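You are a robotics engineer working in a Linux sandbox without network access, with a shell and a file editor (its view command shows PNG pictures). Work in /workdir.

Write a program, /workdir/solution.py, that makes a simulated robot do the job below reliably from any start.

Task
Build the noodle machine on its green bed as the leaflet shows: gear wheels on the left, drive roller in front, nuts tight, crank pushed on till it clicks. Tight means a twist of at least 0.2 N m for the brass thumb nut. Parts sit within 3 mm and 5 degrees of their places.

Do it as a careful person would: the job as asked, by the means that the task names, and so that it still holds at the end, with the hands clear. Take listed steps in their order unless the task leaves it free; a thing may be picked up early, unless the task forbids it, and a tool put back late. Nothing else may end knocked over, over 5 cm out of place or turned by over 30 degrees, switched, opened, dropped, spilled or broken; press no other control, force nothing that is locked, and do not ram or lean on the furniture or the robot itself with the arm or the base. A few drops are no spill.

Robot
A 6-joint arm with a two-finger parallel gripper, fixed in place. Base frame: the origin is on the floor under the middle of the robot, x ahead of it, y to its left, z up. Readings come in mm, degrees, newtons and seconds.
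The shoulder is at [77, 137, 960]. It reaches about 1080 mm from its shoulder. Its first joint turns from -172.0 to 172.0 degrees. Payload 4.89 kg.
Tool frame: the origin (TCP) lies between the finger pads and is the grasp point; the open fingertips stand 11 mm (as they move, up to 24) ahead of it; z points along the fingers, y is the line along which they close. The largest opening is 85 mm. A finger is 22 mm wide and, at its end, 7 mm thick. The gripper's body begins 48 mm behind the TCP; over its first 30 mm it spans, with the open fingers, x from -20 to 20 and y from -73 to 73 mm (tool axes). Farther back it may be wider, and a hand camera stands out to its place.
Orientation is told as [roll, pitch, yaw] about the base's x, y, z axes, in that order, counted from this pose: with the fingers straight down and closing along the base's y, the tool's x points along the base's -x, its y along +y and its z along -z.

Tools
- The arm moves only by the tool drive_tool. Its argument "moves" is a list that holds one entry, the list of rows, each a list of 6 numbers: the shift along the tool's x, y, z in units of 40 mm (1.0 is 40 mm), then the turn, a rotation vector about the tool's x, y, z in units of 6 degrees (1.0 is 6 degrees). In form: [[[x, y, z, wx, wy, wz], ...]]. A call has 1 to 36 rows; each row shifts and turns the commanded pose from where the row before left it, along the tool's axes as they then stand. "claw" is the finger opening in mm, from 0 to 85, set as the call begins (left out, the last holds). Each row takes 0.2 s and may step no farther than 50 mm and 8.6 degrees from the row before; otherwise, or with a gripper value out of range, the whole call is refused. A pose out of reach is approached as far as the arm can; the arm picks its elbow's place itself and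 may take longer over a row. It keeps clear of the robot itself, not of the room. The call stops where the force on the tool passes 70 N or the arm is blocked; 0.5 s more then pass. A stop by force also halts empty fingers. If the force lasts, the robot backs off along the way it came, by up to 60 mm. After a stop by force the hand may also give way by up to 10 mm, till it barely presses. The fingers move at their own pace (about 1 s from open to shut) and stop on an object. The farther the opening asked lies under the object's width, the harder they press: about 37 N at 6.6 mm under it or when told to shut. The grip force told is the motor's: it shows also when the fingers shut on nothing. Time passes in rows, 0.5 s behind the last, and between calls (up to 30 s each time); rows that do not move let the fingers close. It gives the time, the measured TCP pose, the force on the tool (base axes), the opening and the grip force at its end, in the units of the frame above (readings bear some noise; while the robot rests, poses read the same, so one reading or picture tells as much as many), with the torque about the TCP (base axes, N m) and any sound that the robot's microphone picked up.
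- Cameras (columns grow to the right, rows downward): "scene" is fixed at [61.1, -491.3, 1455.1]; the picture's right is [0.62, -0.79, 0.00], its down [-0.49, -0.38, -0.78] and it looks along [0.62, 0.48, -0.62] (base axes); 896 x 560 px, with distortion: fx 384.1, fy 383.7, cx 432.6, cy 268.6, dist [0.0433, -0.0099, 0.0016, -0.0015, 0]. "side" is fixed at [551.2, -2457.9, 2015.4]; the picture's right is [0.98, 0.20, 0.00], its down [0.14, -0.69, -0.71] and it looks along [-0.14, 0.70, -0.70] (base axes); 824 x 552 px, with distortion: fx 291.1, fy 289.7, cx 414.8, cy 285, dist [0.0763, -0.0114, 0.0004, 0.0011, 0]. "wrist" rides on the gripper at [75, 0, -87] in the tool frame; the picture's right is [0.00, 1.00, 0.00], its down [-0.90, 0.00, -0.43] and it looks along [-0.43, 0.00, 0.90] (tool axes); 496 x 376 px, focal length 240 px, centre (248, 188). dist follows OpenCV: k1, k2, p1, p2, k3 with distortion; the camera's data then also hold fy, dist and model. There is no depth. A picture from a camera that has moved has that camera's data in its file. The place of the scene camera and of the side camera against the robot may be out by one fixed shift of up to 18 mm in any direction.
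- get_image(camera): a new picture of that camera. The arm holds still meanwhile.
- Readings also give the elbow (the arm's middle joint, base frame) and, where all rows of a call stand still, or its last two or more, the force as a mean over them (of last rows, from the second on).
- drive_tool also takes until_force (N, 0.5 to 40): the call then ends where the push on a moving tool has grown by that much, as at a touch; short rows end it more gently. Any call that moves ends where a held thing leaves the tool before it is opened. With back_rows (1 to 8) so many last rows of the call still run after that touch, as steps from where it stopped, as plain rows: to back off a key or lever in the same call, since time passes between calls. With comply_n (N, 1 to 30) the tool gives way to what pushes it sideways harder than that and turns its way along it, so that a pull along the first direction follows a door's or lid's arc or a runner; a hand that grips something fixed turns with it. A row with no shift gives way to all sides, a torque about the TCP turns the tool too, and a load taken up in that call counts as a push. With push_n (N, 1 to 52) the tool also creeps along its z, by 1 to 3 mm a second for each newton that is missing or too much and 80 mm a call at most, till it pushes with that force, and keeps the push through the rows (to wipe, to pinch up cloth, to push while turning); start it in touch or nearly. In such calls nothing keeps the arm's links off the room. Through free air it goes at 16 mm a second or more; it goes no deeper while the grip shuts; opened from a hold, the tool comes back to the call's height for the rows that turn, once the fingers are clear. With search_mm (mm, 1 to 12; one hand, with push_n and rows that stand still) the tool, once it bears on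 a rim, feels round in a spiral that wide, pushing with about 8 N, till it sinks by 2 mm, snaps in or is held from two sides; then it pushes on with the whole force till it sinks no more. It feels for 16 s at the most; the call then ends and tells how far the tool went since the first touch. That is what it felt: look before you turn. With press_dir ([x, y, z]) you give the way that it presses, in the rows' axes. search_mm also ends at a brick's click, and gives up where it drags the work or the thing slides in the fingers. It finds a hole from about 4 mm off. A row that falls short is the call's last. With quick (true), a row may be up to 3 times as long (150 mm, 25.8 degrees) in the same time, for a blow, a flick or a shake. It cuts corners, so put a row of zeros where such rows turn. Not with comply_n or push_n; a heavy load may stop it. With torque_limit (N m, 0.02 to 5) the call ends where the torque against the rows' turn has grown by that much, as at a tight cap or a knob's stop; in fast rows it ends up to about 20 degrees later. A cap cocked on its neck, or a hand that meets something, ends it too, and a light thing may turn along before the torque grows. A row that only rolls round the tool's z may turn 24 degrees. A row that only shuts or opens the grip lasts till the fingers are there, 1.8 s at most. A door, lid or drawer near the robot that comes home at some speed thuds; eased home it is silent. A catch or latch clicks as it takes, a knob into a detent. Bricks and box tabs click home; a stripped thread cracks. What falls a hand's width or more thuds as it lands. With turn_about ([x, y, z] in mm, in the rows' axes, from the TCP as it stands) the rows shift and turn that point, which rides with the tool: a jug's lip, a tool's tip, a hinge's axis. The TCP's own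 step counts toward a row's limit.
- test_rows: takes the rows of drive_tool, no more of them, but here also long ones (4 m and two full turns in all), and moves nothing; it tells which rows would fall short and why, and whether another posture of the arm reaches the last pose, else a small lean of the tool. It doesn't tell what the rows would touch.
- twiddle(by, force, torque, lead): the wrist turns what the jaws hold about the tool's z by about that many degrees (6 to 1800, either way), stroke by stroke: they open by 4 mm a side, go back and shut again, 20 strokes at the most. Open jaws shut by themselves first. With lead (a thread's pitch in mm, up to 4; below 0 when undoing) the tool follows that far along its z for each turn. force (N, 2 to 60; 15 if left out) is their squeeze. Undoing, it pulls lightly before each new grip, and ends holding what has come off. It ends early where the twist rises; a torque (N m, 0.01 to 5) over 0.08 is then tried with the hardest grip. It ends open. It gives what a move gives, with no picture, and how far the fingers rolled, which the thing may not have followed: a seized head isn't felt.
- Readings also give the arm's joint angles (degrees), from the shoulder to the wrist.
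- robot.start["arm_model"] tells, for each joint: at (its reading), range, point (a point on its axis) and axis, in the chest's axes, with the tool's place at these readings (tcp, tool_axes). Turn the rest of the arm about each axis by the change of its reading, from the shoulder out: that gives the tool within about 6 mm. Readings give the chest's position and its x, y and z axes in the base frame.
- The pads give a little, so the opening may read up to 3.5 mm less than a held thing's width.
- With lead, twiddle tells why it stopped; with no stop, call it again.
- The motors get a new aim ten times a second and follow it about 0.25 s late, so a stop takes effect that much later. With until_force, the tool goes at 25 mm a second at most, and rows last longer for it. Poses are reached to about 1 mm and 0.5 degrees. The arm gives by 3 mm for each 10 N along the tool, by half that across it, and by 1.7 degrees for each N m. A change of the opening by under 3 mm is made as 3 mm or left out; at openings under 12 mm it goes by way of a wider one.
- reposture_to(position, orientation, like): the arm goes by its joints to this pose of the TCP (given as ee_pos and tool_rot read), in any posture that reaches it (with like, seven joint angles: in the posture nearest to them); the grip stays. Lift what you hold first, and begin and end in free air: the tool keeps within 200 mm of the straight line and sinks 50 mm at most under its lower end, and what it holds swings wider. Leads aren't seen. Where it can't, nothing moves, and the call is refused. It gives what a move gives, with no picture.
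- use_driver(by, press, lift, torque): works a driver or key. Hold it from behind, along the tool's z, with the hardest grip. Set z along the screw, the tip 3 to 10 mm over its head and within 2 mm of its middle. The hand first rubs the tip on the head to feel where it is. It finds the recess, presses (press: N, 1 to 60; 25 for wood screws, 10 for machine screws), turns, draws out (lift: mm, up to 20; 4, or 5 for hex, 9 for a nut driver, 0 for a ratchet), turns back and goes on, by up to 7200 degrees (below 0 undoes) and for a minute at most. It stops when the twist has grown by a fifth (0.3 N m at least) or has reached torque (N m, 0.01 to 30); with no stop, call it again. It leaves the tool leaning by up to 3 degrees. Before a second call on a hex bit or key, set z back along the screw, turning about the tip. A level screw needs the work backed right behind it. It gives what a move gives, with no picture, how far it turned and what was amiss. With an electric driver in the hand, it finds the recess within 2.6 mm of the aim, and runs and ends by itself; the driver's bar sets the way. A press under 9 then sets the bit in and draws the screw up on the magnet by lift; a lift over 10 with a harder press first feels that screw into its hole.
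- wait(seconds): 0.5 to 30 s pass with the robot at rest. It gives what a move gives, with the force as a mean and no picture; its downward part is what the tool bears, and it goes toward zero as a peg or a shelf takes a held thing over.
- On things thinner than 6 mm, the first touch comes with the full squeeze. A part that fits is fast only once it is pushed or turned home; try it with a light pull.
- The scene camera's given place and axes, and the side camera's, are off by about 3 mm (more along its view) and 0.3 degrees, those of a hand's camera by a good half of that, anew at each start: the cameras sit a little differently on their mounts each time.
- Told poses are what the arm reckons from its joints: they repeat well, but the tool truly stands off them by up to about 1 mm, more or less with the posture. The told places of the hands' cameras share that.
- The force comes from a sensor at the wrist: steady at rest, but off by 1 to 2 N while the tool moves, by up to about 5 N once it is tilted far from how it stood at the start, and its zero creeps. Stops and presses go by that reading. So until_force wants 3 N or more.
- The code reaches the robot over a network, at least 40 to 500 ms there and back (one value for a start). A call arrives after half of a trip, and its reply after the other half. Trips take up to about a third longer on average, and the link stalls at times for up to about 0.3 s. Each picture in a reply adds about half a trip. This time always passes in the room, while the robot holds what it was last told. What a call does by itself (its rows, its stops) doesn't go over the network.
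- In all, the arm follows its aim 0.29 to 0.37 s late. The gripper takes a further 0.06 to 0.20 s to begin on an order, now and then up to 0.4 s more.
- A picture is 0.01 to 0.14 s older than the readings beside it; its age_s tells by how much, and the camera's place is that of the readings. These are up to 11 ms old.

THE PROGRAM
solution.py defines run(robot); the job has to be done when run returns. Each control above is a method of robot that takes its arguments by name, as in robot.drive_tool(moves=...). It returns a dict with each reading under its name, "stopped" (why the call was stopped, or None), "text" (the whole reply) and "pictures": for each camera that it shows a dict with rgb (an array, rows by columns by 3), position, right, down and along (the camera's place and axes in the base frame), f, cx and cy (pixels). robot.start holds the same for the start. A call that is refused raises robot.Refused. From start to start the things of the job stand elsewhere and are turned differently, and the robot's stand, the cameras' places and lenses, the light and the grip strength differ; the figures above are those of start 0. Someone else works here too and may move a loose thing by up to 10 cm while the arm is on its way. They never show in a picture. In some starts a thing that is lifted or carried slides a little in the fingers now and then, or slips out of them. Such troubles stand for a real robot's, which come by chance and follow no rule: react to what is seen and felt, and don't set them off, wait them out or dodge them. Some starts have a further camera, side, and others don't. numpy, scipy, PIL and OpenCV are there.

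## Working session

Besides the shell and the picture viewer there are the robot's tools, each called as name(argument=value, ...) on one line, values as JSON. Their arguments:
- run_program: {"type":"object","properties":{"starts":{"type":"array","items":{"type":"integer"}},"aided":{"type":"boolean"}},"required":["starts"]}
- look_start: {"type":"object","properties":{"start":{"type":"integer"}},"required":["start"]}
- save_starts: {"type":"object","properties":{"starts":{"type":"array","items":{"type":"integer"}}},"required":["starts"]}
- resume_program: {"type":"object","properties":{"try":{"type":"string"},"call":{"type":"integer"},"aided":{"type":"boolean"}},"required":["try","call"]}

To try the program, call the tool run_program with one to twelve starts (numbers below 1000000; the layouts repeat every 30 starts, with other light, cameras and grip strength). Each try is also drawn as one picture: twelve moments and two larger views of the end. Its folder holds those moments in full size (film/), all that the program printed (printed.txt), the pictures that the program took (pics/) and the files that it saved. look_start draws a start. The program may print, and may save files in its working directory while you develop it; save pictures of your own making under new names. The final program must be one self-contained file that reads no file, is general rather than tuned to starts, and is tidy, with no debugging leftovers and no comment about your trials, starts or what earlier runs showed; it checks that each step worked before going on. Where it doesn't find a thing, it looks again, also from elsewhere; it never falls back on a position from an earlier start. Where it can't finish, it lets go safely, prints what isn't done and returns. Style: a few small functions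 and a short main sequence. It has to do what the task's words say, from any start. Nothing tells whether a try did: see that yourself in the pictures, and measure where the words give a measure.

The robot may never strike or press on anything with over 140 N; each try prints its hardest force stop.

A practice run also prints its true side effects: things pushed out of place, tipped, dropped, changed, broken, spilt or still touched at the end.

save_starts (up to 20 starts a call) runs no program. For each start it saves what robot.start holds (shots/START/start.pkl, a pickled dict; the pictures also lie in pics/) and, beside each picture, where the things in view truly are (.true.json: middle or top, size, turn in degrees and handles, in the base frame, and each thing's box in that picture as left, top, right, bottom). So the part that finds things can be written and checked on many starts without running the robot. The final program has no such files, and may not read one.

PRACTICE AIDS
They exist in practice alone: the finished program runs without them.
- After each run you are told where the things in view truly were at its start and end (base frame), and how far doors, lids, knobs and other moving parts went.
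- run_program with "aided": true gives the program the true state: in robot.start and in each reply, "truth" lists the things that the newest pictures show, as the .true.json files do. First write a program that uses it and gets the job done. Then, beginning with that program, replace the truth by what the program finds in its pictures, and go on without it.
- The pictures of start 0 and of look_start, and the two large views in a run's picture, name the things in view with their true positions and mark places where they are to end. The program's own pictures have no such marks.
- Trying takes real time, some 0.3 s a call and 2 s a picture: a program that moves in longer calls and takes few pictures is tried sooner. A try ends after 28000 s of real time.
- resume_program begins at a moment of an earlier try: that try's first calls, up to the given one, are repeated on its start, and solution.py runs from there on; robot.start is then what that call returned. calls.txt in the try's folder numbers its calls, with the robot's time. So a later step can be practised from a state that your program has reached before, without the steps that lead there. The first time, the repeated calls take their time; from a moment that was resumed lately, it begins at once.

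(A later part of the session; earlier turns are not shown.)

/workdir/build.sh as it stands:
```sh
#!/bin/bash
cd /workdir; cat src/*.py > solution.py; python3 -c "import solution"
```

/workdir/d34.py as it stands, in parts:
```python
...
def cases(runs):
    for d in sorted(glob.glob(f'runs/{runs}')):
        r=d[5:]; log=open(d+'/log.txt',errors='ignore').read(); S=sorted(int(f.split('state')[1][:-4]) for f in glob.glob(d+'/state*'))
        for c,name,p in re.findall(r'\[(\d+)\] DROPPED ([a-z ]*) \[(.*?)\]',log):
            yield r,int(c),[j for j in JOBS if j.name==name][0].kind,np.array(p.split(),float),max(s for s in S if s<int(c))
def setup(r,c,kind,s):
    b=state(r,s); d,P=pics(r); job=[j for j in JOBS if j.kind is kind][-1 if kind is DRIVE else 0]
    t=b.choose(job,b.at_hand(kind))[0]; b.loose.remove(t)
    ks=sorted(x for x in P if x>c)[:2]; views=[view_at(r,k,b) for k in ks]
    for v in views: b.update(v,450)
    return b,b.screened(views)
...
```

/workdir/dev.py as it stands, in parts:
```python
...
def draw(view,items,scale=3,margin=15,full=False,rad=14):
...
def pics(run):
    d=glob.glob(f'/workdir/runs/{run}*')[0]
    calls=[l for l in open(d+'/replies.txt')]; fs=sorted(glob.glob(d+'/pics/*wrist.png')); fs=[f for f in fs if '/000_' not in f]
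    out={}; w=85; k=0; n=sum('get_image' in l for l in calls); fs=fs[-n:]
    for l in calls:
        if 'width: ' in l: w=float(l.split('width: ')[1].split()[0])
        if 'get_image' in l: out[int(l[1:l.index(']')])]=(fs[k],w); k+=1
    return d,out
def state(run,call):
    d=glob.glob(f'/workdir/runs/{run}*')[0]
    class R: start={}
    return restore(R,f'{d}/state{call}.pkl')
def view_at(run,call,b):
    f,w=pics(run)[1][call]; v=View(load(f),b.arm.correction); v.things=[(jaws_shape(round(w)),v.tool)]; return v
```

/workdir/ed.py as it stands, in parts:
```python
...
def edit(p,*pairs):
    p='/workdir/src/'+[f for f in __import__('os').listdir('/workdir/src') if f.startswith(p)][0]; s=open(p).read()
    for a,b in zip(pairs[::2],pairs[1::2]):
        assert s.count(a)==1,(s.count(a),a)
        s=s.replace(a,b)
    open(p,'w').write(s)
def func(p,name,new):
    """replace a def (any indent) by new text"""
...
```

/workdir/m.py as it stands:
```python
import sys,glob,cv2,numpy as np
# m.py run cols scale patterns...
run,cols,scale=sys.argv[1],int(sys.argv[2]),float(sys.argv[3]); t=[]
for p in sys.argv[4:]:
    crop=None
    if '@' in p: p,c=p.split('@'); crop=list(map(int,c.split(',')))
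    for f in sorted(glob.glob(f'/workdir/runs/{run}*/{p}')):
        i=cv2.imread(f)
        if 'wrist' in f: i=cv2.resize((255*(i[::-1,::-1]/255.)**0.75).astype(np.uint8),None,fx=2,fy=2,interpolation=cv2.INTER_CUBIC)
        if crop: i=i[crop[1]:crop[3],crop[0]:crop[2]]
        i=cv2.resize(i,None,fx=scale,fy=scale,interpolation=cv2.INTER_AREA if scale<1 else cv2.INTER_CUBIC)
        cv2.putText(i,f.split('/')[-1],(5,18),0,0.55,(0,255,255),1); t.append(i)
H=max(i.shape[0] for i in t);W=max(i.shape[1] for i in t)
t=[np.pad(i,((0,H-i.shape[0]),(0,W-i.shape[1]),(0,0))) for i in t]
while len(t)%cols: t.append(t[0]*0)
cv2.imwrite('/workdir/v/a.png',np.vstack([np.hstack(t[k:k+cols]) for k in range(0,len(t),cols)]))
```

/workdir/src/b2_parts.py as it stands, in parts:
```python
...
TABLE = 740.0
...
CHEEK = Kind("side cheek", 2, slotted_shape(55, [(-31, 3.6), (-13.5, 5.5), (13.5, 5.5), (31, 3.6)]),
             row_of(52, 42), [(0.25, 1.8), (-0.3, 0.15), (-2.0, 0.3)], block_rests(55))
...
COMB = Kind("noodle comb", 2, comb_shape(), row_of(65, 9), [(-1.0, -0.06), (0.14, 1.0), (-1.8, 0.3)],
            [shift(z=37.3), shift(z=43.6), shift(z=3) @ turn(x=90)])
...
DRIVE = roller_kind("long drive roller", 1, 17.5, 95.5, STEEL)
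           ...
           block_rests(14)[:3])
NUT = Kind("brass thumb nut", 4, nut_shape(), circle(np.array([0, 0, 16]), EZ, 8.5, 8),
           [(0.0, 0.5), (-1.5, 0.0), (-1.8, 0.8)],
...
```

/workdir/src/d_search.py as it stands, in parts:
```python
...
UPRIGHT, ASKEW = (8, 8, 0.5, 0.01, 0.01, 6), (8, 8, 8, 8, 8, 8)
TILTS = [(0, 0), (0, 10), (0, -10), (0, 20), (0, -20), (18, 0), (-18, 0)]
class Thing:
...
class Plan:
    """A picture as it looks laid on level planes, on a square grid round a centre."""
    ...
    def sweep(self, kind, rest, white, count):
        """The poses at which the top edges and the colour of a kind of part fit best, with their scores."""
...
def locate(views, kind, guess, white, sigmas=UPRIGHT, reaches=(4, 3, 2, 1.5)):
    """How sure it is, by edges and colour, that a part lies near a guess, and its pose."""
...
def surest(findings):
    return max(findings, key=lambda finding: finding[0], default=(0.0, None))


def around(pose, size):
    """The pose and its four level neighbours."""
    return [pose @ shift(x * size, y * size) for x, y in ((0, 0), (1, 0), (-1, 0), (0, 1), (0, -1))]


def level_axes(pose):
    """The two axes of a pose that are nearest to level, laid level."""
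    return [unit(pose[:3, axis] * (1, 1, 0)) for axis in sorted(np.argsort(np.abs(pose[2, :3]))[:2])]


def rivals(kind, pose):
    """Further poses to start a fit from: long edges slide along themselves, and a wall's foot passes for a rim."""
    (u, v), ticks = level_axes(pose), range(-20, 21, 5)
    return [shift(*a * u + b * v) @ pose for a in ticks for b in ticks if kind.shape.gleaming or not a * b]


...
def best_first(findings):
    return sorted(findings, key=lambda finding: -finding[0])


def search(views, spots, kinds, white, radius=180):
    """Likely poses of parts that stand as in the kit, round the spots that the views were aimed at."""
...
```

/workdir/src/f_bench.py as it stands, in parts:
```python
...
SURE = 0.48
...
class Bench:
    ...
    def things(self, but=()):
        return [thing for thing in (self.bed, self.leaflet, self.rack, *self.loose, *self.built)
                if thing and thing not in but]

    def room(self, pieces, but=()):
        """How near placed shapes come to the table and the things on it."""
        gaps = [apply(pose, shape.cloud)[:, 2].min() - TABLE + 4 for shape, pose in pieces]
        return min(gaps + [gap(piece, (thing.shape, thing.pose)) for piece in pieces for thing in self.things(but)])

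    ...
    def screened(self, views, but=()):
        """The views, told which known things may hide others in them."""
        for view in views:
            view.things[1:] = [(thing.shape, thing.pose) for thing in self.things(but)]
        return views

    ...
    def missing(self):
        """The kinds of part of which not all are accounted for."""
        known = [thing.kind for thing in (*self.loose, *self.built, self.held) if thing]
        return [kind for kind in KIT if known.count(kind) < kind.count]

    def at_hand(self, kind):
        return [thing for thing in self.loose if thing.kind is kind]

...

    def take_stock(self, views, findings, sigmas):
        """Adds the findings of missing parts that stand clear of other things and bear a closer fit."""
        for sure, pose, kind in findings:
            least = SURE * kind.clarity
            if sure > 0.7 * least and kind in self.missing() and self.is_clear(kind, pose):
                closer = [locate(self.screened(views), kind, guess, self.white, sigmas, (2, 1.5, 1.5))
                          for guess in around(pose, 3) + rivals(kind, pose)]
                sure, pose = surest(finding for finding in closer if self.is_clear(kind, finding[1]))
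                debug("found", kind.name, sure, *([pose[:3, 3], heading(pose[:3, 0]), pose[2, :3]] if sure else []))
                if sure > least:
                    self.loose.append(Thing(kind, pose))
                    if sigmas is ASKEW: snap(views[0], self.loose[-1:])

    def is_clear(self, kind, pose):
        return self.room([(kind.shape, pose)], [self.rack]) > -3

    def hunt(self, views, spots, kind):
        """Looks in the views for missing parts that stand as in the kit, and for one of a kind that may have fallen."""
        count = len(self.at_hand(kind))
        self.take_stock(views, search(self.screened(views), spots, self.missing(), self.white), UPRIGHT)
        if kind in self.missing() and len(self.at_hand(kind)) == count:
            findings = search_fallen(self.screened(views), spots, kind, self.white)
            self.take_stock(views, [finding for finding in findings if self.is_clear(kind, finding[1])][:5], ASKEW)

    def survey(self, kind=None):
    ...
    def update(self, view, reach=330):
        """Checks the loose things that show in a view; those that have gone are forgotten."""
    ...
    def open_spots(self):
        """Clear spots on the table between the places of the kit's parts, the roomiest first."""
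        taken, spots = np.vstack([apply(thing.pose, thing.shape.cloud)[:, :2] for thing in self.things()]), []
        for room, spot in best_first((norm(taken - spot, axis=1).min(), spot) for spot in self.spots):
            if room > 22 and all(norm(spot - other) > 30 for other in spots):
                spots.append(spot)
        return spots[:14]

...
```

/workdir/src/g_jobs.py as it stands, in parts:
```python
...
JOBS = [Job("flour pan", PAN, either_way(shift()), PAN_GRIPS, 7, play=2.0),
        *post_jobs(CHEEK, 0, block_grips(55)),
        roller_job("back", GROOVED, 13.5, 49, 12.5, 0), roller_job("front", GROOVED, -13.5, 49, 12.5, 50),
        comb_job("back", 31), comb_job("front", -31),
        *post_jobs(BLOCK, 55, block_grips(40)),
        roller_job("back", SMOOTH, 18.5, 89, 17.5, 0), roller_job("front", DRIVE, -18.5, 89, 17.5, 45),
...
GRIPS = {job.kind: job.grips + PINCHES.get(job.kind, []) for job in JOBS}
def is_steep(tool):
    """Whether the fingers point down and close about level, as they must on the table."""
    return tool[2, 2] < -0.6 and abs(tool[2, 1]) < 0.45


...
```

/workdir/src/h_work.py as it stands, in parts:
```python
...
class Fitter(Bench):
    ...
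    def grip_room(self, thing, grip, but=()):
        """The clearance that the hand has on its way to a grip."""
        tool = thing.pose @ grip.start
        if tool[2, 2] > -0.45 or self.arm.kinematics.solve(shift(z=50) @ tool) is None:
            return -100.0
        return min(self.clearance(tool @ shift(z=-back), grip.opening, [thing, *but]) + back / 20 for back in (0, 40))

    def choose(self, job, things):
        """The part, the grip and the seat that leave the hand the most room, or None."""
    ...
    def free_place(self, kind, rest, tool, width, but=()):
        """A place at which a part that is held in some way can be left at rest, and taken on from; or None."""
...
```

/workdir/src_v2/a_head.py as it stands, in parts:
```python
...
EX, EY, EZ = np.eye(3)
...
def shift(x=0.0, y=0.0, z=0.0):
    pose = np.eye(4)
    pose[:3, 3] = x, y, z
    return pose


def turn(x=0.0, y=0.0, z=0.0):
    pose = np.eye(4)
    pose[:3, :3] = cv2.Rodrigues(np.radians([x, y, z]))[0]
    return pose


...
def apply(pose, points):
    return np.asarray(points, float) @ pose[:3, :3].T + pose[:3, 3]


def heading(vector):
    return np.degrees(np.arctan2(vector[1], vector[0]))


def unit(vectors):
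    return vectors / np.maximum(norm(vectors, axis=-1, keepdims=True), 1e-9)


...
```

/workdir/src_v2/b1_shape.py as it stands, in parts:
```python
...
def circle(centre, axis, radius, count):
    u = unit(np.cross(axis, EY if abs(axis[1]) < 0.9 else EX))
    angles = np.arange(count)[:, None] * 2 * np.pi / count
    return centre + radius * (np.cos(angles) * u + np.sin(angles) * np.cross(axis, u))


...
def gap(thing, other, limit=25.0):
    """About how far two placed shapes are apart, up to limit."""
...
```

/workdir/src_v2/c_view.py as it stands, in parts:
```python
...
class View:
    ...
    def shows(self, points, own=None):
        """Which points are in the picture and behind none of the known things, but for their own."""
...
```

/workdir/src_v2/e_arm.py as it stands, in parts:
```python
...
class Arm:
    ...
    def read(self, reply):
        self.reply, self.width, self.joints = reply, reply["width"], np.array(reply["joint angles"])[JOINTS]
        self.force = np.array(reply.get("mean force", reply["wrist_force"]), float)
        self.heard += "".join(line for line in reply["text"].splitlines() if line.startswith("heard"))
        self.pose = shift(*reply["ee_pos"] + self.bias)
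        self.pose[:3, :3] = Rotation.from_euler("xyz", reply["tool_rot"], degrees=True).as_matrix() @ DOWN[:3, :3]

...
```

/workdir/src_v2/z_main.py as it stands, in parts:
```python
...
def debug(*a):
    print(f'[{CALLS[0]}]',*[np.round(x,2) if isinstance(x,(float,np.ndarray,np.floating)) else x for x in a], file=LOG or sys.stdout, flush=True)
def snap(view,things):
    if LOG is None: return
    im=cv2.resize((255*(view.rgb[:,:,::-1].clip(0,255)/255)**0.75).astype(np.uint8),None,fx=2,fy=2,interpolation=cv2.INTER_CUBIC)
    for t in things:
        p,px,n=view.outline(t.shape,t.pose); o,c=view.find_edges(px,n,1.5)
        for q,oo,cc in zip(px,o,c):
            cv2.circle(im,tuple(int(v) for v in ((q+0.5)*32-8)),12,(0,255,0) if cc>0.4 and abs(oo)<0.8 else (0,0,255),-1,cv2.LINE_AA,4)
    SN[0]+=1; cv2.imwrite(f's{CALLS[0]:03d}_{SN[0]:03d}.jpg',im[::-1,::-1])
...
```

```bash
cd /workdir && cat d35.py; cat d34.py; ls runs/027_start9 | grep -v "^s[0-9]" | head -30; ls runs/027_start9 | grep "^s1[0-4]"; cat plan.py | head -40
```

```text
# offline: lay a part in each of its rests at random open spots and follow the regrasp plans
from d32 import *
rng=np.random.default_rng(1)
for s,upto in ((2,1),(1,1),(3,7),(5,7),(4,11),(6,13),(7,13),(8,5),(9,17),(10,18),(11,9)):
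    job=JOBS[upto]; kind=job.kind
    for rest in kind.rests[1:]:
        b=scene(s,upto); t=b.at_hand(kind)[0]; b.loose.remove(t); t0=time.time()
        for _ in range(200):
            p=shift(*b.spots[rng.integers(len(b.spots))],TABLE)@turn(z=rng.uniform(0,360))@rest
            if b.room([(kind.shape,shift(z=8)@p)])>3: break
        t.pose=p; b.loose.append(t); out=[]
        for step in range(5):
            if b.choose(job,[t]): out.append('OK'); break
            gaps=[(-gap((t.shape,t.pose),(o.shape,o.pose),50),o) for o in b.loose if o not in (t,*b.racked())]
            for part in [t]+[o for n,o in best_first(gaps)[:2] if n>-50]:
                g=b.regrip(part)
                if g: break
            if not g: out.append('STUCK'); break
            b.loose.remove(part)
            pl=next(x for x in (b.free_place(part.kind,r,g.tool,g.width+8) for r in part.kind.ways) if x is not None)
            if part.kind is COMB: pl=shift(*pl[:2,3],TABLE+43.6)@turn(z=heading(pl[:3,0]))
            part.pose=pl; b.loose.append(part); out.append((part.kind.name[-5:] if part is not t else '')+str(pl[2,:3].round().astype(int)))
        print(s,kind.name,rest[2,:3].round(),round(time.time()-t0),out,flush=True)
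from dev import *
import re,dev
dev.debug=lambda *a:None
def cases(runs):
    for d in sorted(glob.glob(f'runs/{runs}')):
        r=d[5:]; log=open(d+'/log.txt',errors='ignore').read(); S=sorted(int(f.split('state')[1][:-4]) for f in glob.glob(d+'/state*'))
        for c,name,p in re.findall(r'\[(\d+)\] DROPPED ([a-z ]*) \[(.*?)\]',log):
            yield r,int(c),[j for j in JOBS if j.name==name][0].kind,np.array(p.split(),float),max(s for s in S if s<int(c))
def setup(r,c,kind,s):
    b=state(r,s); d,P=pics(r); job=[j for j in JOBS if j.kind is kind][-1 if kind is DRIVE else 0]
    t=b.choose(job,b.at_hand(kind))[0]; b.loose.remove(t)
    ks=sorted(x for x in P if x>c)[:2]; views=[view_at(r,k,b) for k in ks]
    for v in views: b.update(v,450)
    return b,b.screened(views)
if __name__=='__main__':
  T=[]
  for r,c,kind,p,s in cases('026_*'):
    if sys.argv[1:] and kind.name.split()[-1] not in sys.argv[1:]: continue
    try: b,views=setup(r,c,kind,s)
    except Exception as e: print(r,c,'ERR',e); continue
    t0=time.time(); F=search_fallen(views,[p,p],kind,b.white); o=[]
    for sure,pose,_ in F:
        if all(norm(pose[:3,3]-q[:3,3])>8 for _,q in o): o.append((sure,pose))
        if len(o)>2: break
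    print(r[4:],c,kind.name,round(time.time()-t0),[(round(float(s),2),round(float(b.room([(kind.shape,q)])))) for s,q in o],o and o[0][1][:3,3],o and o[0][1][2,:3],flush=True)
    if o:
        im=draw(views[0],[(kind.shape,o[0][1])],scale=2,margin=25,rad=12); im=im[:300,:380]; im=np.pad(im,((0,300-im.shape[0]),(0,380-im.shape[1]),(0,0))); cv2.putText(im,f'{r[9:]} {c} {o[0][0]:.2f}',(5,18),0,0.6,(0,255,255),2); T.append(im)
  while len(T)%5: T.append(T[0]*0)
  cv2.imwrite('v/a.png',np.vstack([np.hstack(T[k:k+5]) for k in range(0,len(T),5)]))
calls.txt
film
film.png
log.txt
pics
printed.txt
replies.txt
solution.py
state24.pkl
state41.pkl
state96.pkl
s103_027.jpg
s105_028.jpg
s115_029.jpg
s115_030.jpg
s115_031.jpg
s117_032.jpg
s122_033.jpg
s127_034.jpg
s127_035.jpg
s127_036.jpg
s129_037.jpg
s134_038.jpg
s136_039.jpg
s144_040.jpg
s144_041.jpg
s146_042.jpg
from dev import *
def first(s):
    d=[d for d in glob.glob(f'runs/02[34]_start{s}')+glob.glob(f'runs/012_start{s}')][0]; c=min(int(f.split('state')[1][:-4]) for f in glob.glob(d+'/state*'))
    return state(d[5:],c)
if __name__=='__main__':
  debug=lambda *a:None
  import dev; dev.debug=debug
  for s in map(int,sys.argv[1:]):
    b=first(s); out=[]; t0=time.time()
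    for job in JOBS:
        things=[t for t in b.loose if t.kind is job.kind]
        try:
            t,g,seat=b.choose(job,things); tool=t.pose@g.start
            room=min(b.clearance(tool@shift(z=-k),g.opening,[t])+k/20 for k in (0,40))
            if room<4.5 or g.cost>1.9: out.append(f'{job.name}: room {room:.1f} cost {g.cost:.1f} w{g.width}')
        except TypeError as e: out.append(f'{job.name}: NONE'); t,seat=things[0],job.seats[0]
        b.loose.remove(t); t.pose=b.bed.pose@seat; b.built.append(t)
    print(s,round(time.time()-t0),out,flush=True)
```

```bash
cd /workdir && echo "### 7"; grep -A400 "===== front grooved" runs/027_start7/log.txt | grep -v "  see \|twiddle\|machine\|rack \|travel" | cut -c1-170 | head -24; echo "### 10";  grep -A400 "===== left top bar" runs/027_start10/log.txt | grep  "TROUBLE\|DROPPED\|=====\|hold\|gripped" | cut -c1-170 | head -50
```

```text
### 7
[148] ===== front grooved roller
[148] choose 0.6 0.0 25.0 [ 0.   -0.   16.46] [-0.  0. -1.]
[150] choose 0.6 0.0 25.0 [ 0.   -0.   16.46] [-0.  0. -1.]
[153] gripped 24.4 [ 1.52  0.2  -0.19] [ 0.53  0.24  0.   -0.1   0.   -0.17]
[155] hold 0.56 [-0.03  0.09  2.35 -0.28 -1.02  0.23] 24.4 [ 0.34  0.01 -3.94]
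[158] DROPPED front grooved roller [744.75  92.2  834.67] 0.0 
[158] TROUBLE front grooved roller a part has slipped out of the fingers [740.15  94.9  852.71] 0.0
[162] found grooved roller 0.33 [800.7  137.02 779.91] 49.2 [ 0. -0.  1.]
[162] found grooved roller 0.29 [776.55 120.34 779.95] -154.21 [ 0. -0.  1.]
[162] found grooved roller 0.47 [819.31 133.25 748.73] 45.36 [-0.04  0.    1.  ]
[162] turn over grooved roller [819.31 133.25 748.73] [-0.04  0.    1.  ] None
[162] TROUBLE front grooved roller there is no free grip on the grooved roller [714.46  71.8  988.26] 85.3
[166] found grooved roller 0.33 [801.   140.87 780.12] 37.35 [-0.  0.  1.]
[166] found grooved roller 0.3 [803.24 137.62 780.09] 31.76 [ 0. -0.  1.]
[166] found grooved roller 0.5 [792.56 113.05 787.13] -139.33 [ 0.33 -0.    0.95]
[166] turn over grooved roller [792.56 113.05 787.13] [ 0.33 -0.    0.95] None
[166] TROUBLE front grooved roller there is no free grip on the grooved roller [795.16 109.46 987.77] 85.3
[170] found grooved roller 0.33 [799.9  139.79 779.93] 37.56 [-0.  0.  1.]
[170] found grooved roller 0.54 [791.44 111.72 787.58] -139.52 [ 0.32 -0.    0.95]
[170] turn over grooved roller [791.44 111.72 787.58] [ 0.32 -0.    0.95] None
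[170] TROUBLE front grooved roller there is no free grip on the grooved roller [767.78  89.2  987.65] 85.3
[174] found grooved roller 0.5 [798.59 119.8  754.75] -140.06 [0.08 0.   1.  ]
[174] turn over grooved roller [798.59 119.8  754.75] [0.08 0.   1.  ] None
[174] TROUBLE front grooved roller there is no free grip on the grooved roller [766.67  88.44 987.4 ] 85.3
### 10
[293] ===== left top bar
[298] gripped 20.0 [ 0.2  -0.14  0.04] [ 0.22 -0.07 -0.05 -0.    0.2  -0.14]
[300] hold 0.83 [ 0.8  -0.03 -0.66 -0.11 -0.32  0.03] 20.0 [ 0.29 -0.03 -1.3 ]
[301] TROUBLE left top bar a part has slipped out of the fingers [ 388.   -313.71  832.64] 0.0
[310] gripped 20.0 [ 0.33 -0.36  0.32] [ 0.21 -0.35 -0.06  0.    0.    0.16]
[312] hold 0.76 [ 0.56  0.01  0.03  0.08 -0.11 -0.08] 20.0 [ 0.21 -0.24 -1.28]
[314] hold 0.78 [ 0.02 -0.02 -0.05 -0.23 -0.    0.1 ] 20.0 [ 0.44 -0.1  -1.03]
[322] ===== right top bar
[327] gripped 20.0 [ 0.35 -0.05  0.03] [-0.22 -0.17 -0.23 -0.1   0.1  -0.21]
[329] hold 0.84 [ 0.67  0.02 -0.79  0.04 -0.12  0.07] 20.0 [ 0.32 -0.3  -0.97]
[331] hold 0.82 [-0.26  0.    0.31 -0.07 -0.14  0.02] 20.0 [ 0.55 -0.12 -0.75]
[338] ===== back left thumb nut
[343] gripped 26.0 [ 0.35 -0.08  0.21] [ 0.19  0.78 -0.12  0.   -0.1   0.4 ]
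[345] hold 0.86 [ 0.46  0.07 -0.02  0.16 -0.09 -0.  ] 26.0 [ 0.52 -0.2  -0.63]
[347] hold 0.79 [-0.02  0.04 -0.09  0.05  0.07  0.  ] 26.0 [ 0.63 -0.15 -0.35]
[367] ===== front right thumb nut
[372] gripped 25.5 [0.25 0.03 0.41] [-0.03 -0.4  -0.69  0.3   0.    0.2 ]
[374] hold 0.82 [ 0.47  0.04 -0.34  0.13 -0.2   0.  ] 25.5 [ 0.45  0.28 -0.22]
[376] hold 0.88 [ 0.35  0.01 -0.49  0.03 -0.13  0.  ] 25.5 [ 0.26 -0.17 -0.03]
[397] ===== back right thumb nut
[402] gripped 23.9 [-0.29  0.18  0.71] [ 0.69  0.45 -0.44 -0.2   0.1  -0.  ]
[404] hold 0.84 [ 0.4   0.05  0.19  0.14 -0.41 -0.  ] 23.9 [-0.16  0.54 -0.15]
[406] hold 0.82 [ 0.14  0.04 -0.25  0.06  0.08 -0.  ] 23.9 [ 0.13  0.21 -0.1 ]
[429] ===== front left thumb nut
[434] gripped 0.0 [ 0.43 -0.08  0.83] [-0.5   0.76 -0.51 -0.2  -0.3  -0.1 ]
[436] TROUBLE front left thumb nut the fingers did not close on the brass thumb nut [ 282.92 -355.47  805.63] 34.8
[445] gripped 25.5 [0.33 0.06 1.1 ] [-0.23  0.39  0.55  0.1  -0.2  -0.1 ]
[447] hold 0.79 [ 0.21  0.05 11.61 -0.2   1.05  0.  ] 25.5 [0.16 0.26 0.29]
[450] DROPPED front left thumb nut [ 485.58 -194.06  901.61] 0.0 on bed
[450] TROUBLE front left thumb nut a part has slipped out of the fingers [ 485.46 -194.36  938.63] 0.0
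[470] TROUBLE front left thumb nut the brass thumb nut is not where it was [661.57  81.57 882.81] 85.3
[488] TROUBLE front left thumb nut a brass thumb nut is not to be found [ 452.85 -396.02 1018.31] 85.3
[497] gripped 0.0 [0.08 0.04 1.  ] [ 0.64  0.72  0.41  0.08  0.16 -0.11]
[499] TROUBLE front left thumb nut the fingers did not close on the brass thumb nut [ 415.96 -478.77  839.74] 34.8
[506] TROUBLE front left thumb nut the brass thumb nut is not where it was [ 402.51 -476.03  908.74] 85.3
[529] gripped 0.0 [-0.14  1.54  0.86] [ 0.96 -0.25 -0.31  0.05  0.06 -0.09]
[531] TROUBLE front left thumb nut the fingers did not close on the brass thumb nut [ 458.56 -507.83  839.31] 34.8
[537] TROUBLE front left thumb nut the brass thumb nut is not where it was [ 440.99 -582.73  884.93] 85.3
[544] TROUBLE front left thumb nut the brass thumb nut is not where it was [ 422.42 -481.53  902.73] 85.3
[562] TROUBLE front left thumb nut a brass thumb nut is not to be found [ 481.96 -397.43  982.04] 85.3
```

```bash
cd /workdir && python3 m.py 027_start7 2 0.6 "s162_*.jpg" "s166_*.jpg" && ls runs/027_start7 | grep "^s16"; grep "^\[30[01]\]" runs/027_start10/replies.txt | cut -c1-700; grep "^\[12[23]\]" runs/027_start9/replies.txt | cut -c1-700
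```

```text
s162_045.jpg
s162_046.jpg
s162_047.jpg
s166_048.jpg
s166_049.jpg
s166_050.jpg
[300] get_image {'camera': 'wrist'} 0 taken
[301] drive_tool {} 17 t: 846.0 | ee_pos: [388.3, -314.0, 832.8] | tool_rot: [-0.4, 0.4, -50.4] | wrist_force: [0.1, -0.6, -0.4] | torque: [0.1, -0.03, -0.02] | width: 0.0 | gripper_force: 34.3 | joint angles: [-60.6, 11.5, 0.0, 128.7, 139.9, 90.5, -10.2] | elbow: [108.1, -71.0, 1376.0] | joints allow a turn about the tool's z of: [180.0, -160.0] | chest position: [0.1, 0.2, 960.0] | chest axes: [[1.0, 0.0, 0.0], [0.0, 1.0, -0.0001], [0.0, 0.0001, 1.0]] | stopped in row 4: the held thing left the tool; the commanded pose is now the measured one
[122] get_image {'camera': 'wrist'} 0 taken
[123] drive_tool {} 22 t: 337.8 | ee_pos: [803.6, -220.0, 866.7] | tool_rot: [-2.5, -33.6, 32.1] | wrist_force: [0.0, 0.5, 0.3] | torque: [-0.03, -0.01, -0.06] | width: 0.0 | gripper_force: 30.4 | joint angles: [-35.6, 39.8, 0.0, 89.2, 145.8, 60.3, -62.5] | elbow: [285.1, -153.0, 1285.9] | joints allow a turn about the tool's z of: [230.0, -110.0] | chest position: [-0.0, 0.0, 960.0] | chest axes: [[1.0, 0.0, 0.0], [0.0, 1.0, 0.0], [0.0, 0.0, 1.0]] | stopped in row 17: the held thing left the tool; the commanded pose is now the measured one
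```

View /workdir/v/a.png

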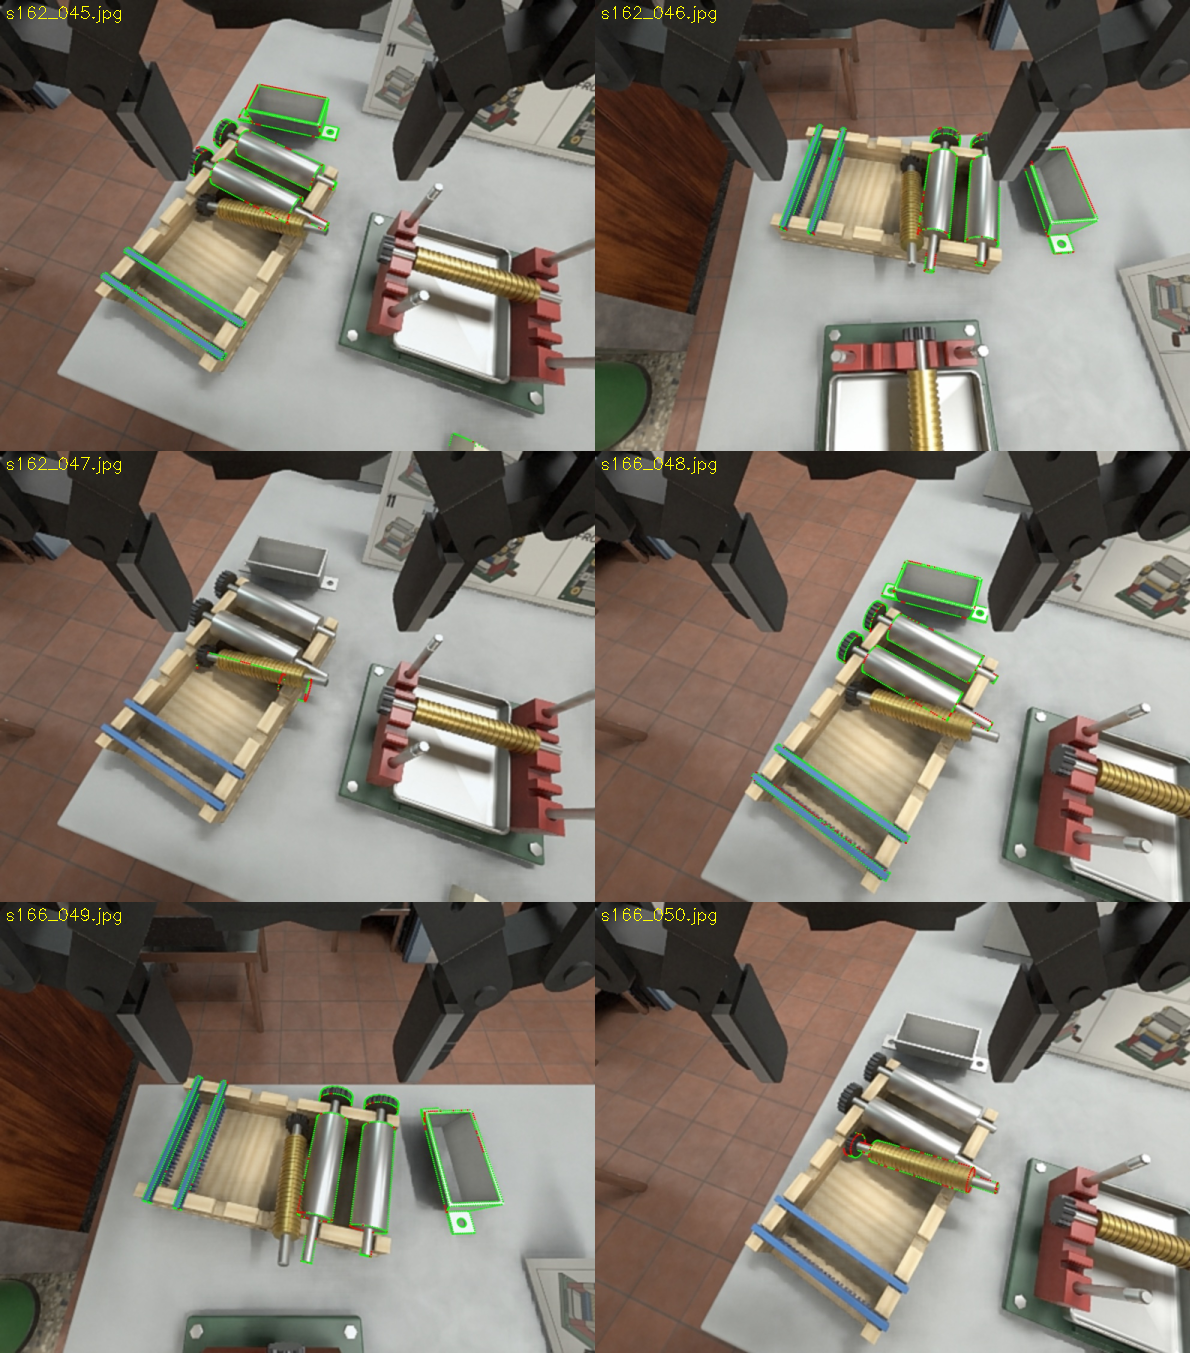

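```bash
cd /workdir && cp -r src src_v3 && cat ed.py && cat > d36.py <<'E'
from dev import *
import dev; dev.debug=lambda *a:None
b=state('027_start9',96); b.spots=[(a.pose[:2,3]+c.pose[:2,3])/2 for a,c in itertools.combinations_with_replacement(state('027_start9',24).loose,2)]
t=b.at_hand(CHEEK)[0]; t.pose=shift(754.67,-289.93,749.85)@turn(z=64.17)@turn(x=90)
for o in b.things(): print(o.kind.name,o.pose[:3,3],round(heading(o.pose[:3,0])),round(gap((t.shape,t.pose),(o.shape,o.pose),80)))
rooms=[(b.grip_room(t,g),g) for g in GRIPS[CHEEK]]
print([(round(r,1),g.width,(t.pose@g.tool)[:3,2]) for r,g in rooms if r>-20])
print(b.open_spots())
for rest in CHEEK.ways:
    for r,g in rooms:
        if r>1 and is_steep(rest@g.tool): print(rest[2,:3],(t.pose@g.tool)[:3,2], b.free_place(CHEEK,rest,g.tool,g.width+8,[t]) is not None)
E
python3 d36.py
```

```text
import re
def edit(p,*pairs):
    p='/workdir/src/'+[f for f in __import__('os').listdir('/workdir/src') if f.startswith(p)][0]; s=open(p).read()
    for a,b in zip(pairs[::2],pairs[1::2]):
        assert s.count(a)==1,(s.count(a),a)
        s=s.replace(a,b)
    open(p,'w').write(s)
def func(p,name,new):
    """replace a def (any indent) by new text"""
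    p='/workdir/src/'+[f for f in __import__('os').listdir('/workdir/src') if f.startswith(p)][0]; L=open(p).read().split('\n')
    i=[k for k,l in enumerate(L) if re.match(rf'\s*(def|class) {name}[(:]',l)]; assert len(i)==1,(name,i); i=i[0]
    ind=len(L[i])-len(L[i].lstrip()); j=i+1
    while j<len(L) and (not L[j].strip() or len(L[j])-len(L[j].lstrip())>ind): j+=1
    while not L[j-1].strip(): j-=1
    if new.strip(): L[i:j]=new.strip('\n').split('\n')
    else: del L[i:j+(1 if ind else 2)]
    open(p,'w').write('\n'.join(L))
green bed [ 695.91 -103.09  753.07] -135 57
leaflet [ 825.2  -315.68  739.27] -136 -2
rack [858.65  40.81 738.99] -128 80
noodle comb [770.61 109.96 776.28] -128 80
noodle comb [795.73  90.23 776.28] -128 80
grooved roller [826.43  66.1  778.98] -128 80
grooved roller [861.77  38.31 778.96] -128 80
long drive roller [901.23   7.24 778.97] -128 80
short smooth roller [942.9  -25.45 778.95] -128 80
brass thumb nut [ 514.17 -391.55  740.  ] 0 80
brass thumb nut [ 482.31 -285.86  739.44] 0 80
brass thumb nut [ 479.55 -356.47  739.79] 0 80
crank [ 596.04 -402.44  750.48] -134 80
top bar [ 611.15 -367.47  739.19] 127 73
top bar [ 473.83 -208.63  739.07] 132 80
brass thumb nut [ 422.54 -277.32  739.79] 0 80
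dough hopper [1063.23 -101.25  739.91] 50 80
bearing block [ 547.93 -217.79  739.24] 142 80
bearing block [ 657.3  -337.42  739.21] 143 24
side cheek [ 754.67 -289.93  749.85] 64 -1
flour pan [ 696.16 -103.81  753.2 ] -135 67
side cheek [741.82 -56.37 752.91] -45 80
[(np.float64(-5.2), 55, array([ 0.31,  0.64, -0.71])), (np.float64(-3.0), 55, array([ 0.22,  0.45, -0.87])), (np.float64(-1.4), 55, array([ 0.11,  0.23, -0.97])), (np.float64(4.3), 55, array([ 0., -0., -1.])), (np.float64(6.0), 55, array([-0.11, -0.23, -0.97])), (np.float64(5.7), 55, array([-0.22, -0.45, -0.87])), (np.float64(-11.4), 55, array([-0.31, -0.64, -0.71])), (np.float64(4.3), 55, array([ 0.,  0., -1.])), (np.float64(-1.4), 55, array([ 0.11,  0.23, -0.97])), (np.float64(-2.8), 55, array([ 0.22,  0.45, -0.87])), (np.float64(-8.1), 55, array([ 0.31,  0.64, -0.71])), (np.float64(-11.4), 55, array([-0.31, -0.64, -0.71])), (np.float64(5.7), 55, array([-0.22, -0.45, -0.87])), (np.float64(6.0), 55, array([-0.11, -0.23, -0.97]))]
[array([ 878.31, -181.83]), array([ 827.79, -203.28]), array([ 799.81, -181.86]), array([ 542.3 , -288.24]), array([1002.89,  -63.68]), array([ 860.15, -219.42]), array([547.4 , -81.13]), array([ 516.7 , -322.59]), array([ 547.76, -149.49]), array([ 539.2 , -344.19]), array([ 719.33, -285.58]), array([ 653.67, -279.88]), array([ 817.96, -144.26]), array([ 693.38, -262.41])]
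[0. 1. 0.] [ 0. -0. -1.] False
[0. 1. 0.] [-0.11 -0.23 -0.97] False
[0. 1. 0.] [-0.22 -0.45 -0.87] False
[0. 1. 0.] [ 0.  0. -1.] False
[0. 1. 0.] [-0.22 -0.45 -0.87] False
[0. 1. 0.] [-0.11 -0.23 -0.97] False
```

```bash
cd /workdir && cat > e1.py <<'E'
from ed import *
edit('b2','''circle(np.array([0, 0, 16]), EZ, 8.5, 8)''','''circle(np.array([0, 0, 12]), EZ, 8.5, 8)''')
func('d_','search_fallen','''
def search_fallen(views, spots, kind, white, hover):
    """Likely poses of a part that may lie any way; hover(pose) tells how far that is from resting on something."""
    guesses, findings = [], []
    for view, spot in zip(views, spots):
        plan = Plan(view, spot, 200)
        guesses += [(score, pose, view) for lift, rest in itertools.product(range(0, 111, 22), kind.rests)
                    for score, pose in plan.sweep(kind, shift(z=lift) @ rest, white, kind.count + 2)
                    if view.shows(apply(pose, kind.spots)).mean() > 0.5 and hover(pose) < 15]
    for _, pose, view in best_first(guesses)[:14]:
        middle, (u, v) = apply(pose, kind.shape.middle), level_axes(pose)
        for nearer, (roll, pitch) in itertools.product((-11, 0, 11), TILTS):
            place = middle + nearer * unit(view.pose[:3, 3] - middle)
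            guess = shift(*place) @ turn(*roll * u + pitch * v) @ shift(*-middle) @ pose
            if abs(hover(guess)) < 9:
                findings.append((*locate(views, kind, guess, white, ASKEW, (6, 4, 2, 1.5)), kind))
    return best_first(findings)
''')
func('f_','take_stock','''
    def take_stock(self, views, findings, sigmas):
        """Adds the findings of missing parts that bear a closer fit, and that rest clear of other things."""
        for sure, pose, kind in findings:
            least = SURE * kind.clarity
            if sure > 0.7 * least and kind in self.missing() and self.is_clear(kind, pose):
                closer = [locate(self.screened(views), kind, guess, self.white, sigmas, (2, 1.5, 1.5))
                          for guess in around(pose, 3) + rivals(kind, pose)]
                sure, pose = surest(finding for finding in closer if self.can_rest(kind, finding[1]))
                debug("found", kind.name, sure, *([pose[:3, 3], heading(pose[:3, 0]), pose[2, :3]] if sure else []))
                if sure > least:
                    self.loose.append(Thing(kind, pose))
                    if sigmas is ASKEW: snap(views[0], self.loose[-1:])
''')
func('f_','is_clear','''
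    def is_clear(self, kind, pose):
        return self.room([(kind.shape, pose)], [self.rack]) > -3

    def hover(self, kind, pose):
        """How far a part is off the table and the things on it."""
        return min(apply(pose, kind.shape.cloud)[:, 2].min() - TABLE, self.room([(kind.shape, pose)]))

    def can_rest(self, kind, pose):
        return self.is_clear(kind, pose) and self.hover(kind, pose) < 4
''')
edit('f_','''search_fallen(self.screened(views), spots, kind, self.white)''','''search_fallen(self.screened(views), spots, kind, self.white, lambda pose: self.hover(kind, pose))''',
 '''if self.is_clear(kind, finding[1])][:5], ASKEW)''','''if self.can_rest(kind, finding[1])][:5], ASKEW)''')
E
python3 e1.py && ./build.sh && cat > d37.py <<'E'
# replay of the fallen search on the first look-round after each drop
from d34 import *
T=[]
for r,c,kind,p,s in list(cases('027_*'))+list(cases('026_*')):
    if sys.argv[1:] and kind.name.split()[-1] not in sys.argv[1:]: continue
    try:
        b=state(r,s); d,P=pics(r); job=[j for j in JOBS if j.kind is kind][-1 if kind is DRIVE else 0]
        log=open(d+'/log.txt',errors='ignore').read()
        t=b.choose(job,b.at_hand(kind))[0]; b.loose.remove(t)
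        rep=[l for l in open(d+'/replies.txt') if int(l[1:l.index(']')])>c]
        ks=sorted(x for x in P if x>c)
        if 'on bed' in re.search(rf'\[{c}\] DROPPED.*',log)[0]: ks=[k for k in ks if not re.search(rf'\[{k}\] inspect',log)]
        views=[view_at(r,k,b) for k in ks[:2]]
        for v in views: b.update(v,450)
    except Exception as e: print(r,c,'ERR',e); continue
    t0=time.time(); n=len(b.loose); out=[]; dev.debug=lambda *a:out.append(np.round(a[2],2))
    b.hunt(views,[p,p],kind); dev.debug=lambda *a:None
    new=[t for t in b.loose[n:] if t.kind is kind]
    print(r[4:],c,kind.name,round(time.time()-t0),np.array(out),[(t.pose[:3,3],t.pose[2,:3],round(b.hover(kind,t.pose))) for t in new],flush=True)
    v=b.screened(views,new)[0]
    im=draw(v,[(kind.shape,t.pose) for t in new],scale=2,margin=25,rad=12,full=not new)
    f=min(1,240/im.shape[0],300/im.shape[1]); im=cv2.resize(im,None,fx=f,fy=f,interpolation=cv2.INTER_AREA)[:240,:300]; im=np.pad(im,((0,240-im.shape[0]),(0,300-im.shape[1]),(0,0))); cv2.putText(im,f'{r[:3]} {r[9:]} {c}',(5,18),0,0.6,(0,255,255),2); T.append(im)
while len(T)%6: T.append(T[0]*0)
cv2.imwrite('v/a.png',np.vstack([np.hstack(T[k:k+6]) for k in range(0,len(T),6)]))
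E
timeout 570 python3 d37.py nut comb roller 2>&1 | sed 's/array//g'
```

```text
start10 218 short smooth roller 12 [] []
027_start10 450 ERR 'NoneType' object is not subscriptable
start11 179 noodle comb 13 [0.4  0.41 0.   0.79] [(([360.9 , 429.6 , 758.83]), ([ 0.08,  0.99, -0.11]), -1)]
start12 190 noodle comb 14 [0.81] [(([706.04, -41.68, 793.45]), ([-0.21,  0.97,  0.07]), -1)]
027_start12 619 ERR 'NoneType' object is not subscriptable
027_start12 701 ERR 'NoneType' object is not subscriptable
027_start7 158 ERR 'NoneType' object is not subscriptable
start8 84 grooved roller 1 [0.44] [(([461.3 , 373.87, 780.07]), ([-0.,  0.,  1.]), -9)]
start8 194 noodle comb 16 [0.39 0.38 0.37 0.34 0.8 ] [(([432.87, 382.73, 781.54]), ([ 0.34,  0.94, -0.03]), -1)]
start8 324 short smooth roller 11 [0.84 0.63] [(([677.09, 246.73, 756.03]), ([-0.01, -0.31,  0.95]), -2)]
027_start8 464 ERR 'NoneType' object is not subscriptable
start1 34 noodle comb 13 [0.53] [(([376.44, 546.58, 773.98]), ([-0.04,  0.04,  1.  ]), -7)]
start1 87 long drive roller 17 [0.32 0.34 0.36 0.36 0.36 0.36 0.36] []
start1 261 grooved roller 4 [0.52 0.35 0.32 0.3 ] [(([423.53, 544.15, 780.01]), ([ 0., -0.,  1.]), -7)]
start1 358 brass thumb nut 9 [0.48 0.45 0.48 0.42 0.46] []
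start2 122 grooved roller 13 [0.28 0.48] [(([765.02,  55.91, 782.22]), ([-0.3 ,  0.  ,  0.95]), -2)]
start2 355 noodle comb 2 [0.64] [(([743.56, 103.19, 777.25]), ([ 0., -0.,  1.]), -7)]
start2 388 brass thumb nut 1 [0.85] [(([ 387.55, -134.45,  740.11]), ([ 0., -0.,  1.]), 0)]
start2 418 long drive roller 3 [0.72 0.35 0.32 0.3 ] [(([896.87,  76.62, 779.51]), ([ 0., -0.,  1.]), -6)]
start3 134 long drive roller 3 [0.4  0.38 0.39] [(([ 825.72, -147.59,  779.84]), ([-0., -0.,  1.]), -7)]
start3 210 noodle comb 2 [0.54 0.45 0.39 0.35] [(([756.12, -23.84, 777.25]), ([ 0., -0.,  1.]), -7)]
start3 463 grooved roller 2 [0.49 0.43] [(([789.94,  60.29, 779.86]), ([-0., -0.,  1.]), -7)]
start5 65 brass thumb nut 1 [0.78] [(([ 528.91, -336.7 ,  739.74]), ([ 0., -0.,  1.]), 0)]
start5 225 grooved roller 16 [0.32 0.34 0.34 0.35 0.34 0.33] []
start5 325 noodle comb 1 [0.52] [(([720.52, -30.35, 777.32]), ([ 0., -0.,  1.]), -7)]
start5 464 long drive roller 11 [0.31 0.59] [(([ 740.05, -178.63,  790.06]), ([-0.33,  0.01,  0.94]), -2)]
```

```bash
cd /workdir && ls runs/027_start11 | grep "^s18\|^s20\|^s21"; python3 m.py 027_start11 2 0.6 "s183_*.jpg" "s202_*.jpg"
```

```text
s183_053.jpg
s183_054.jpg
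s183_055.jpg
s185_056.jpg
s200_060.jpg
s200_061.jpg
s202_062.jpg
s211_063.jpg
s211_064.jpg
s213_065.jpg
```

View /workdir/v/a.png

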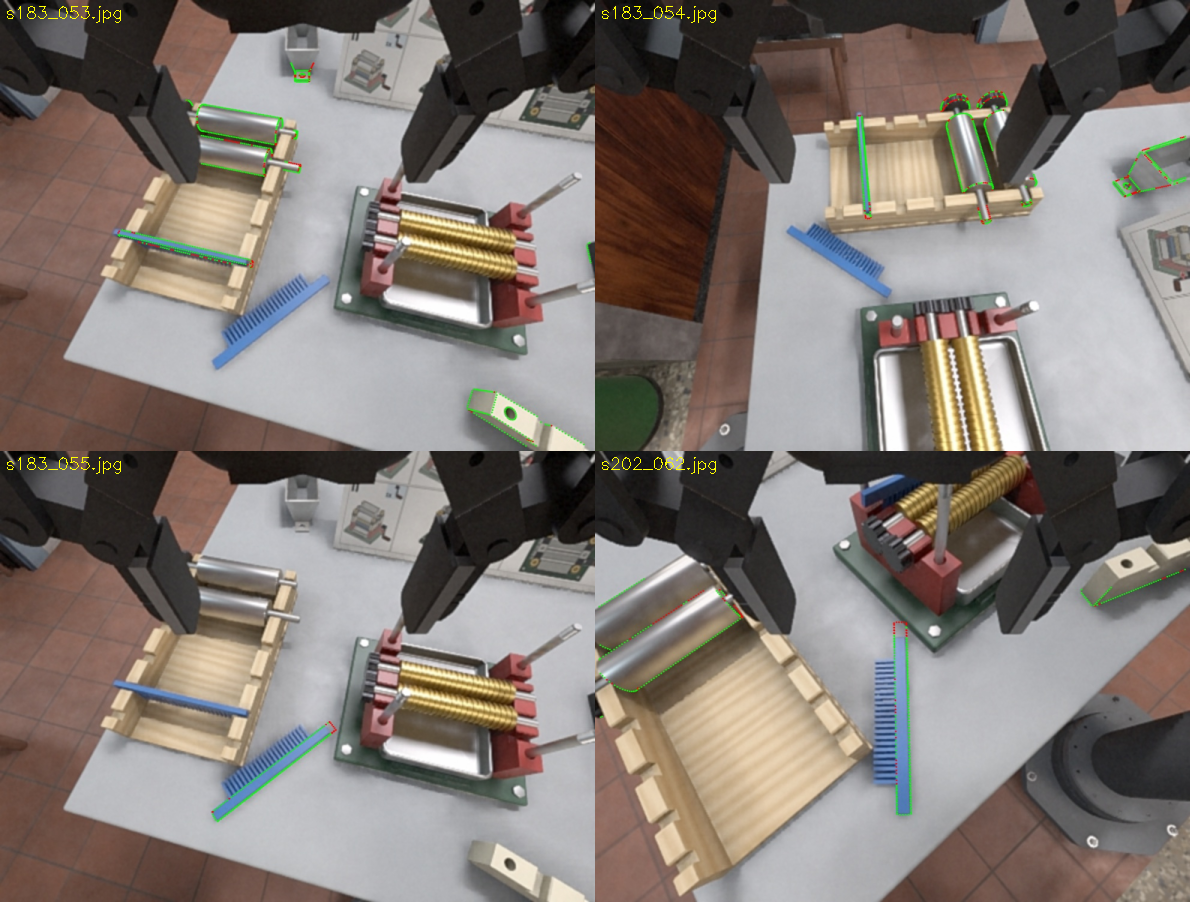

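```bash
cd /workdir && cat > d38.py <<'E'
from d34 import *
r,c,kind,p,s=[x for x in cases('027_start11') if x[2] is COMB][0]
b,views=setup(r,c,kind,s)
F=search_fallen(views,[p,p],kind,b.white,lambda q:b.hover(kind,q)); o=[]
for sure,pose,_ in F:
    if all(norm(pose[:3,3]-q[:3,3])>3 for _,q in o): o.append((sure,pose)); print(round(sure,2),pose[:3,3],pose[2,:3],round(b.hover(kind,pose),1),b.is_clear(kind,pose))
    if len(o)>10: break
for v in views:
    pl=Plan(v,p,200)
    for sc,q in pl.sweep(kind,kind.rests[2],b.white,3): print('sweep',round(float(sc),2),q[:3,3],round(heading(q[:3,0])),locate(views,kind,q,b.white)[0],locate(views,kind,q,b.white,ASKEW,(6,4,2,1.5))[0])
E
python3 d38.py
```

```text
0.82 [360.79 428.73 762.55] [ 0.01  1.   -0.02] 5.0 True
0.82 [361.04 430.06 755.53] [ 0.1   0.99 -0.09] 3.1 True
0.81 [361.16 426.8  770.85] [ 0.03  1.   -0.01] 5.1 True
0.81 [363.29 425.58 768.19] [ 0.16  0.99 -0.02] 4.8 True
0.81 [360.45 430.09 758.6 ] [ 0.02  0.99 -0.14] 3.5 True
0.8 [363.41 427.02 761.17] [ 0.17  0.98 -0.09] 3.4 True
0.8 [360.28 434.18 738.48] [-0.03  0.97  0.22] -9.4 False
0.8 [360.76 427.95 768.04] [ 0.05  0.99 -0.11] 5.0 True
0.79 [365.13 423.82 770.19] [ 0.25  0.97 -0.07] 3.5 True
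0.79 [357.6  430.08 769.45] [ 0.29  0.95 -0.07] 3.5 True
0.79 [354.93 430.9  776.01] [ 0.34  0.94 -0.06] 4.5 True
sweep 0.48 [357.81 437.02 743.  ] -38 0.8104600312725733 0.6863641172580529
sweep 0.46 [417.81 584.52 743.  ] -91 0.0 0.0
sweep 0.45 [417.81 552.02 743.  ] -91 0.0 0.0
sweep 0.47 [405.31 559.52 743.  ] -91 0.0 0.0
sweep 0.47 [357.81 437.02 743.  ] -38 0.8104600312725733 0.6863641172580529
sweep 0.46 [390.31 559.52 743.  ] 90 0.0 0.0
```

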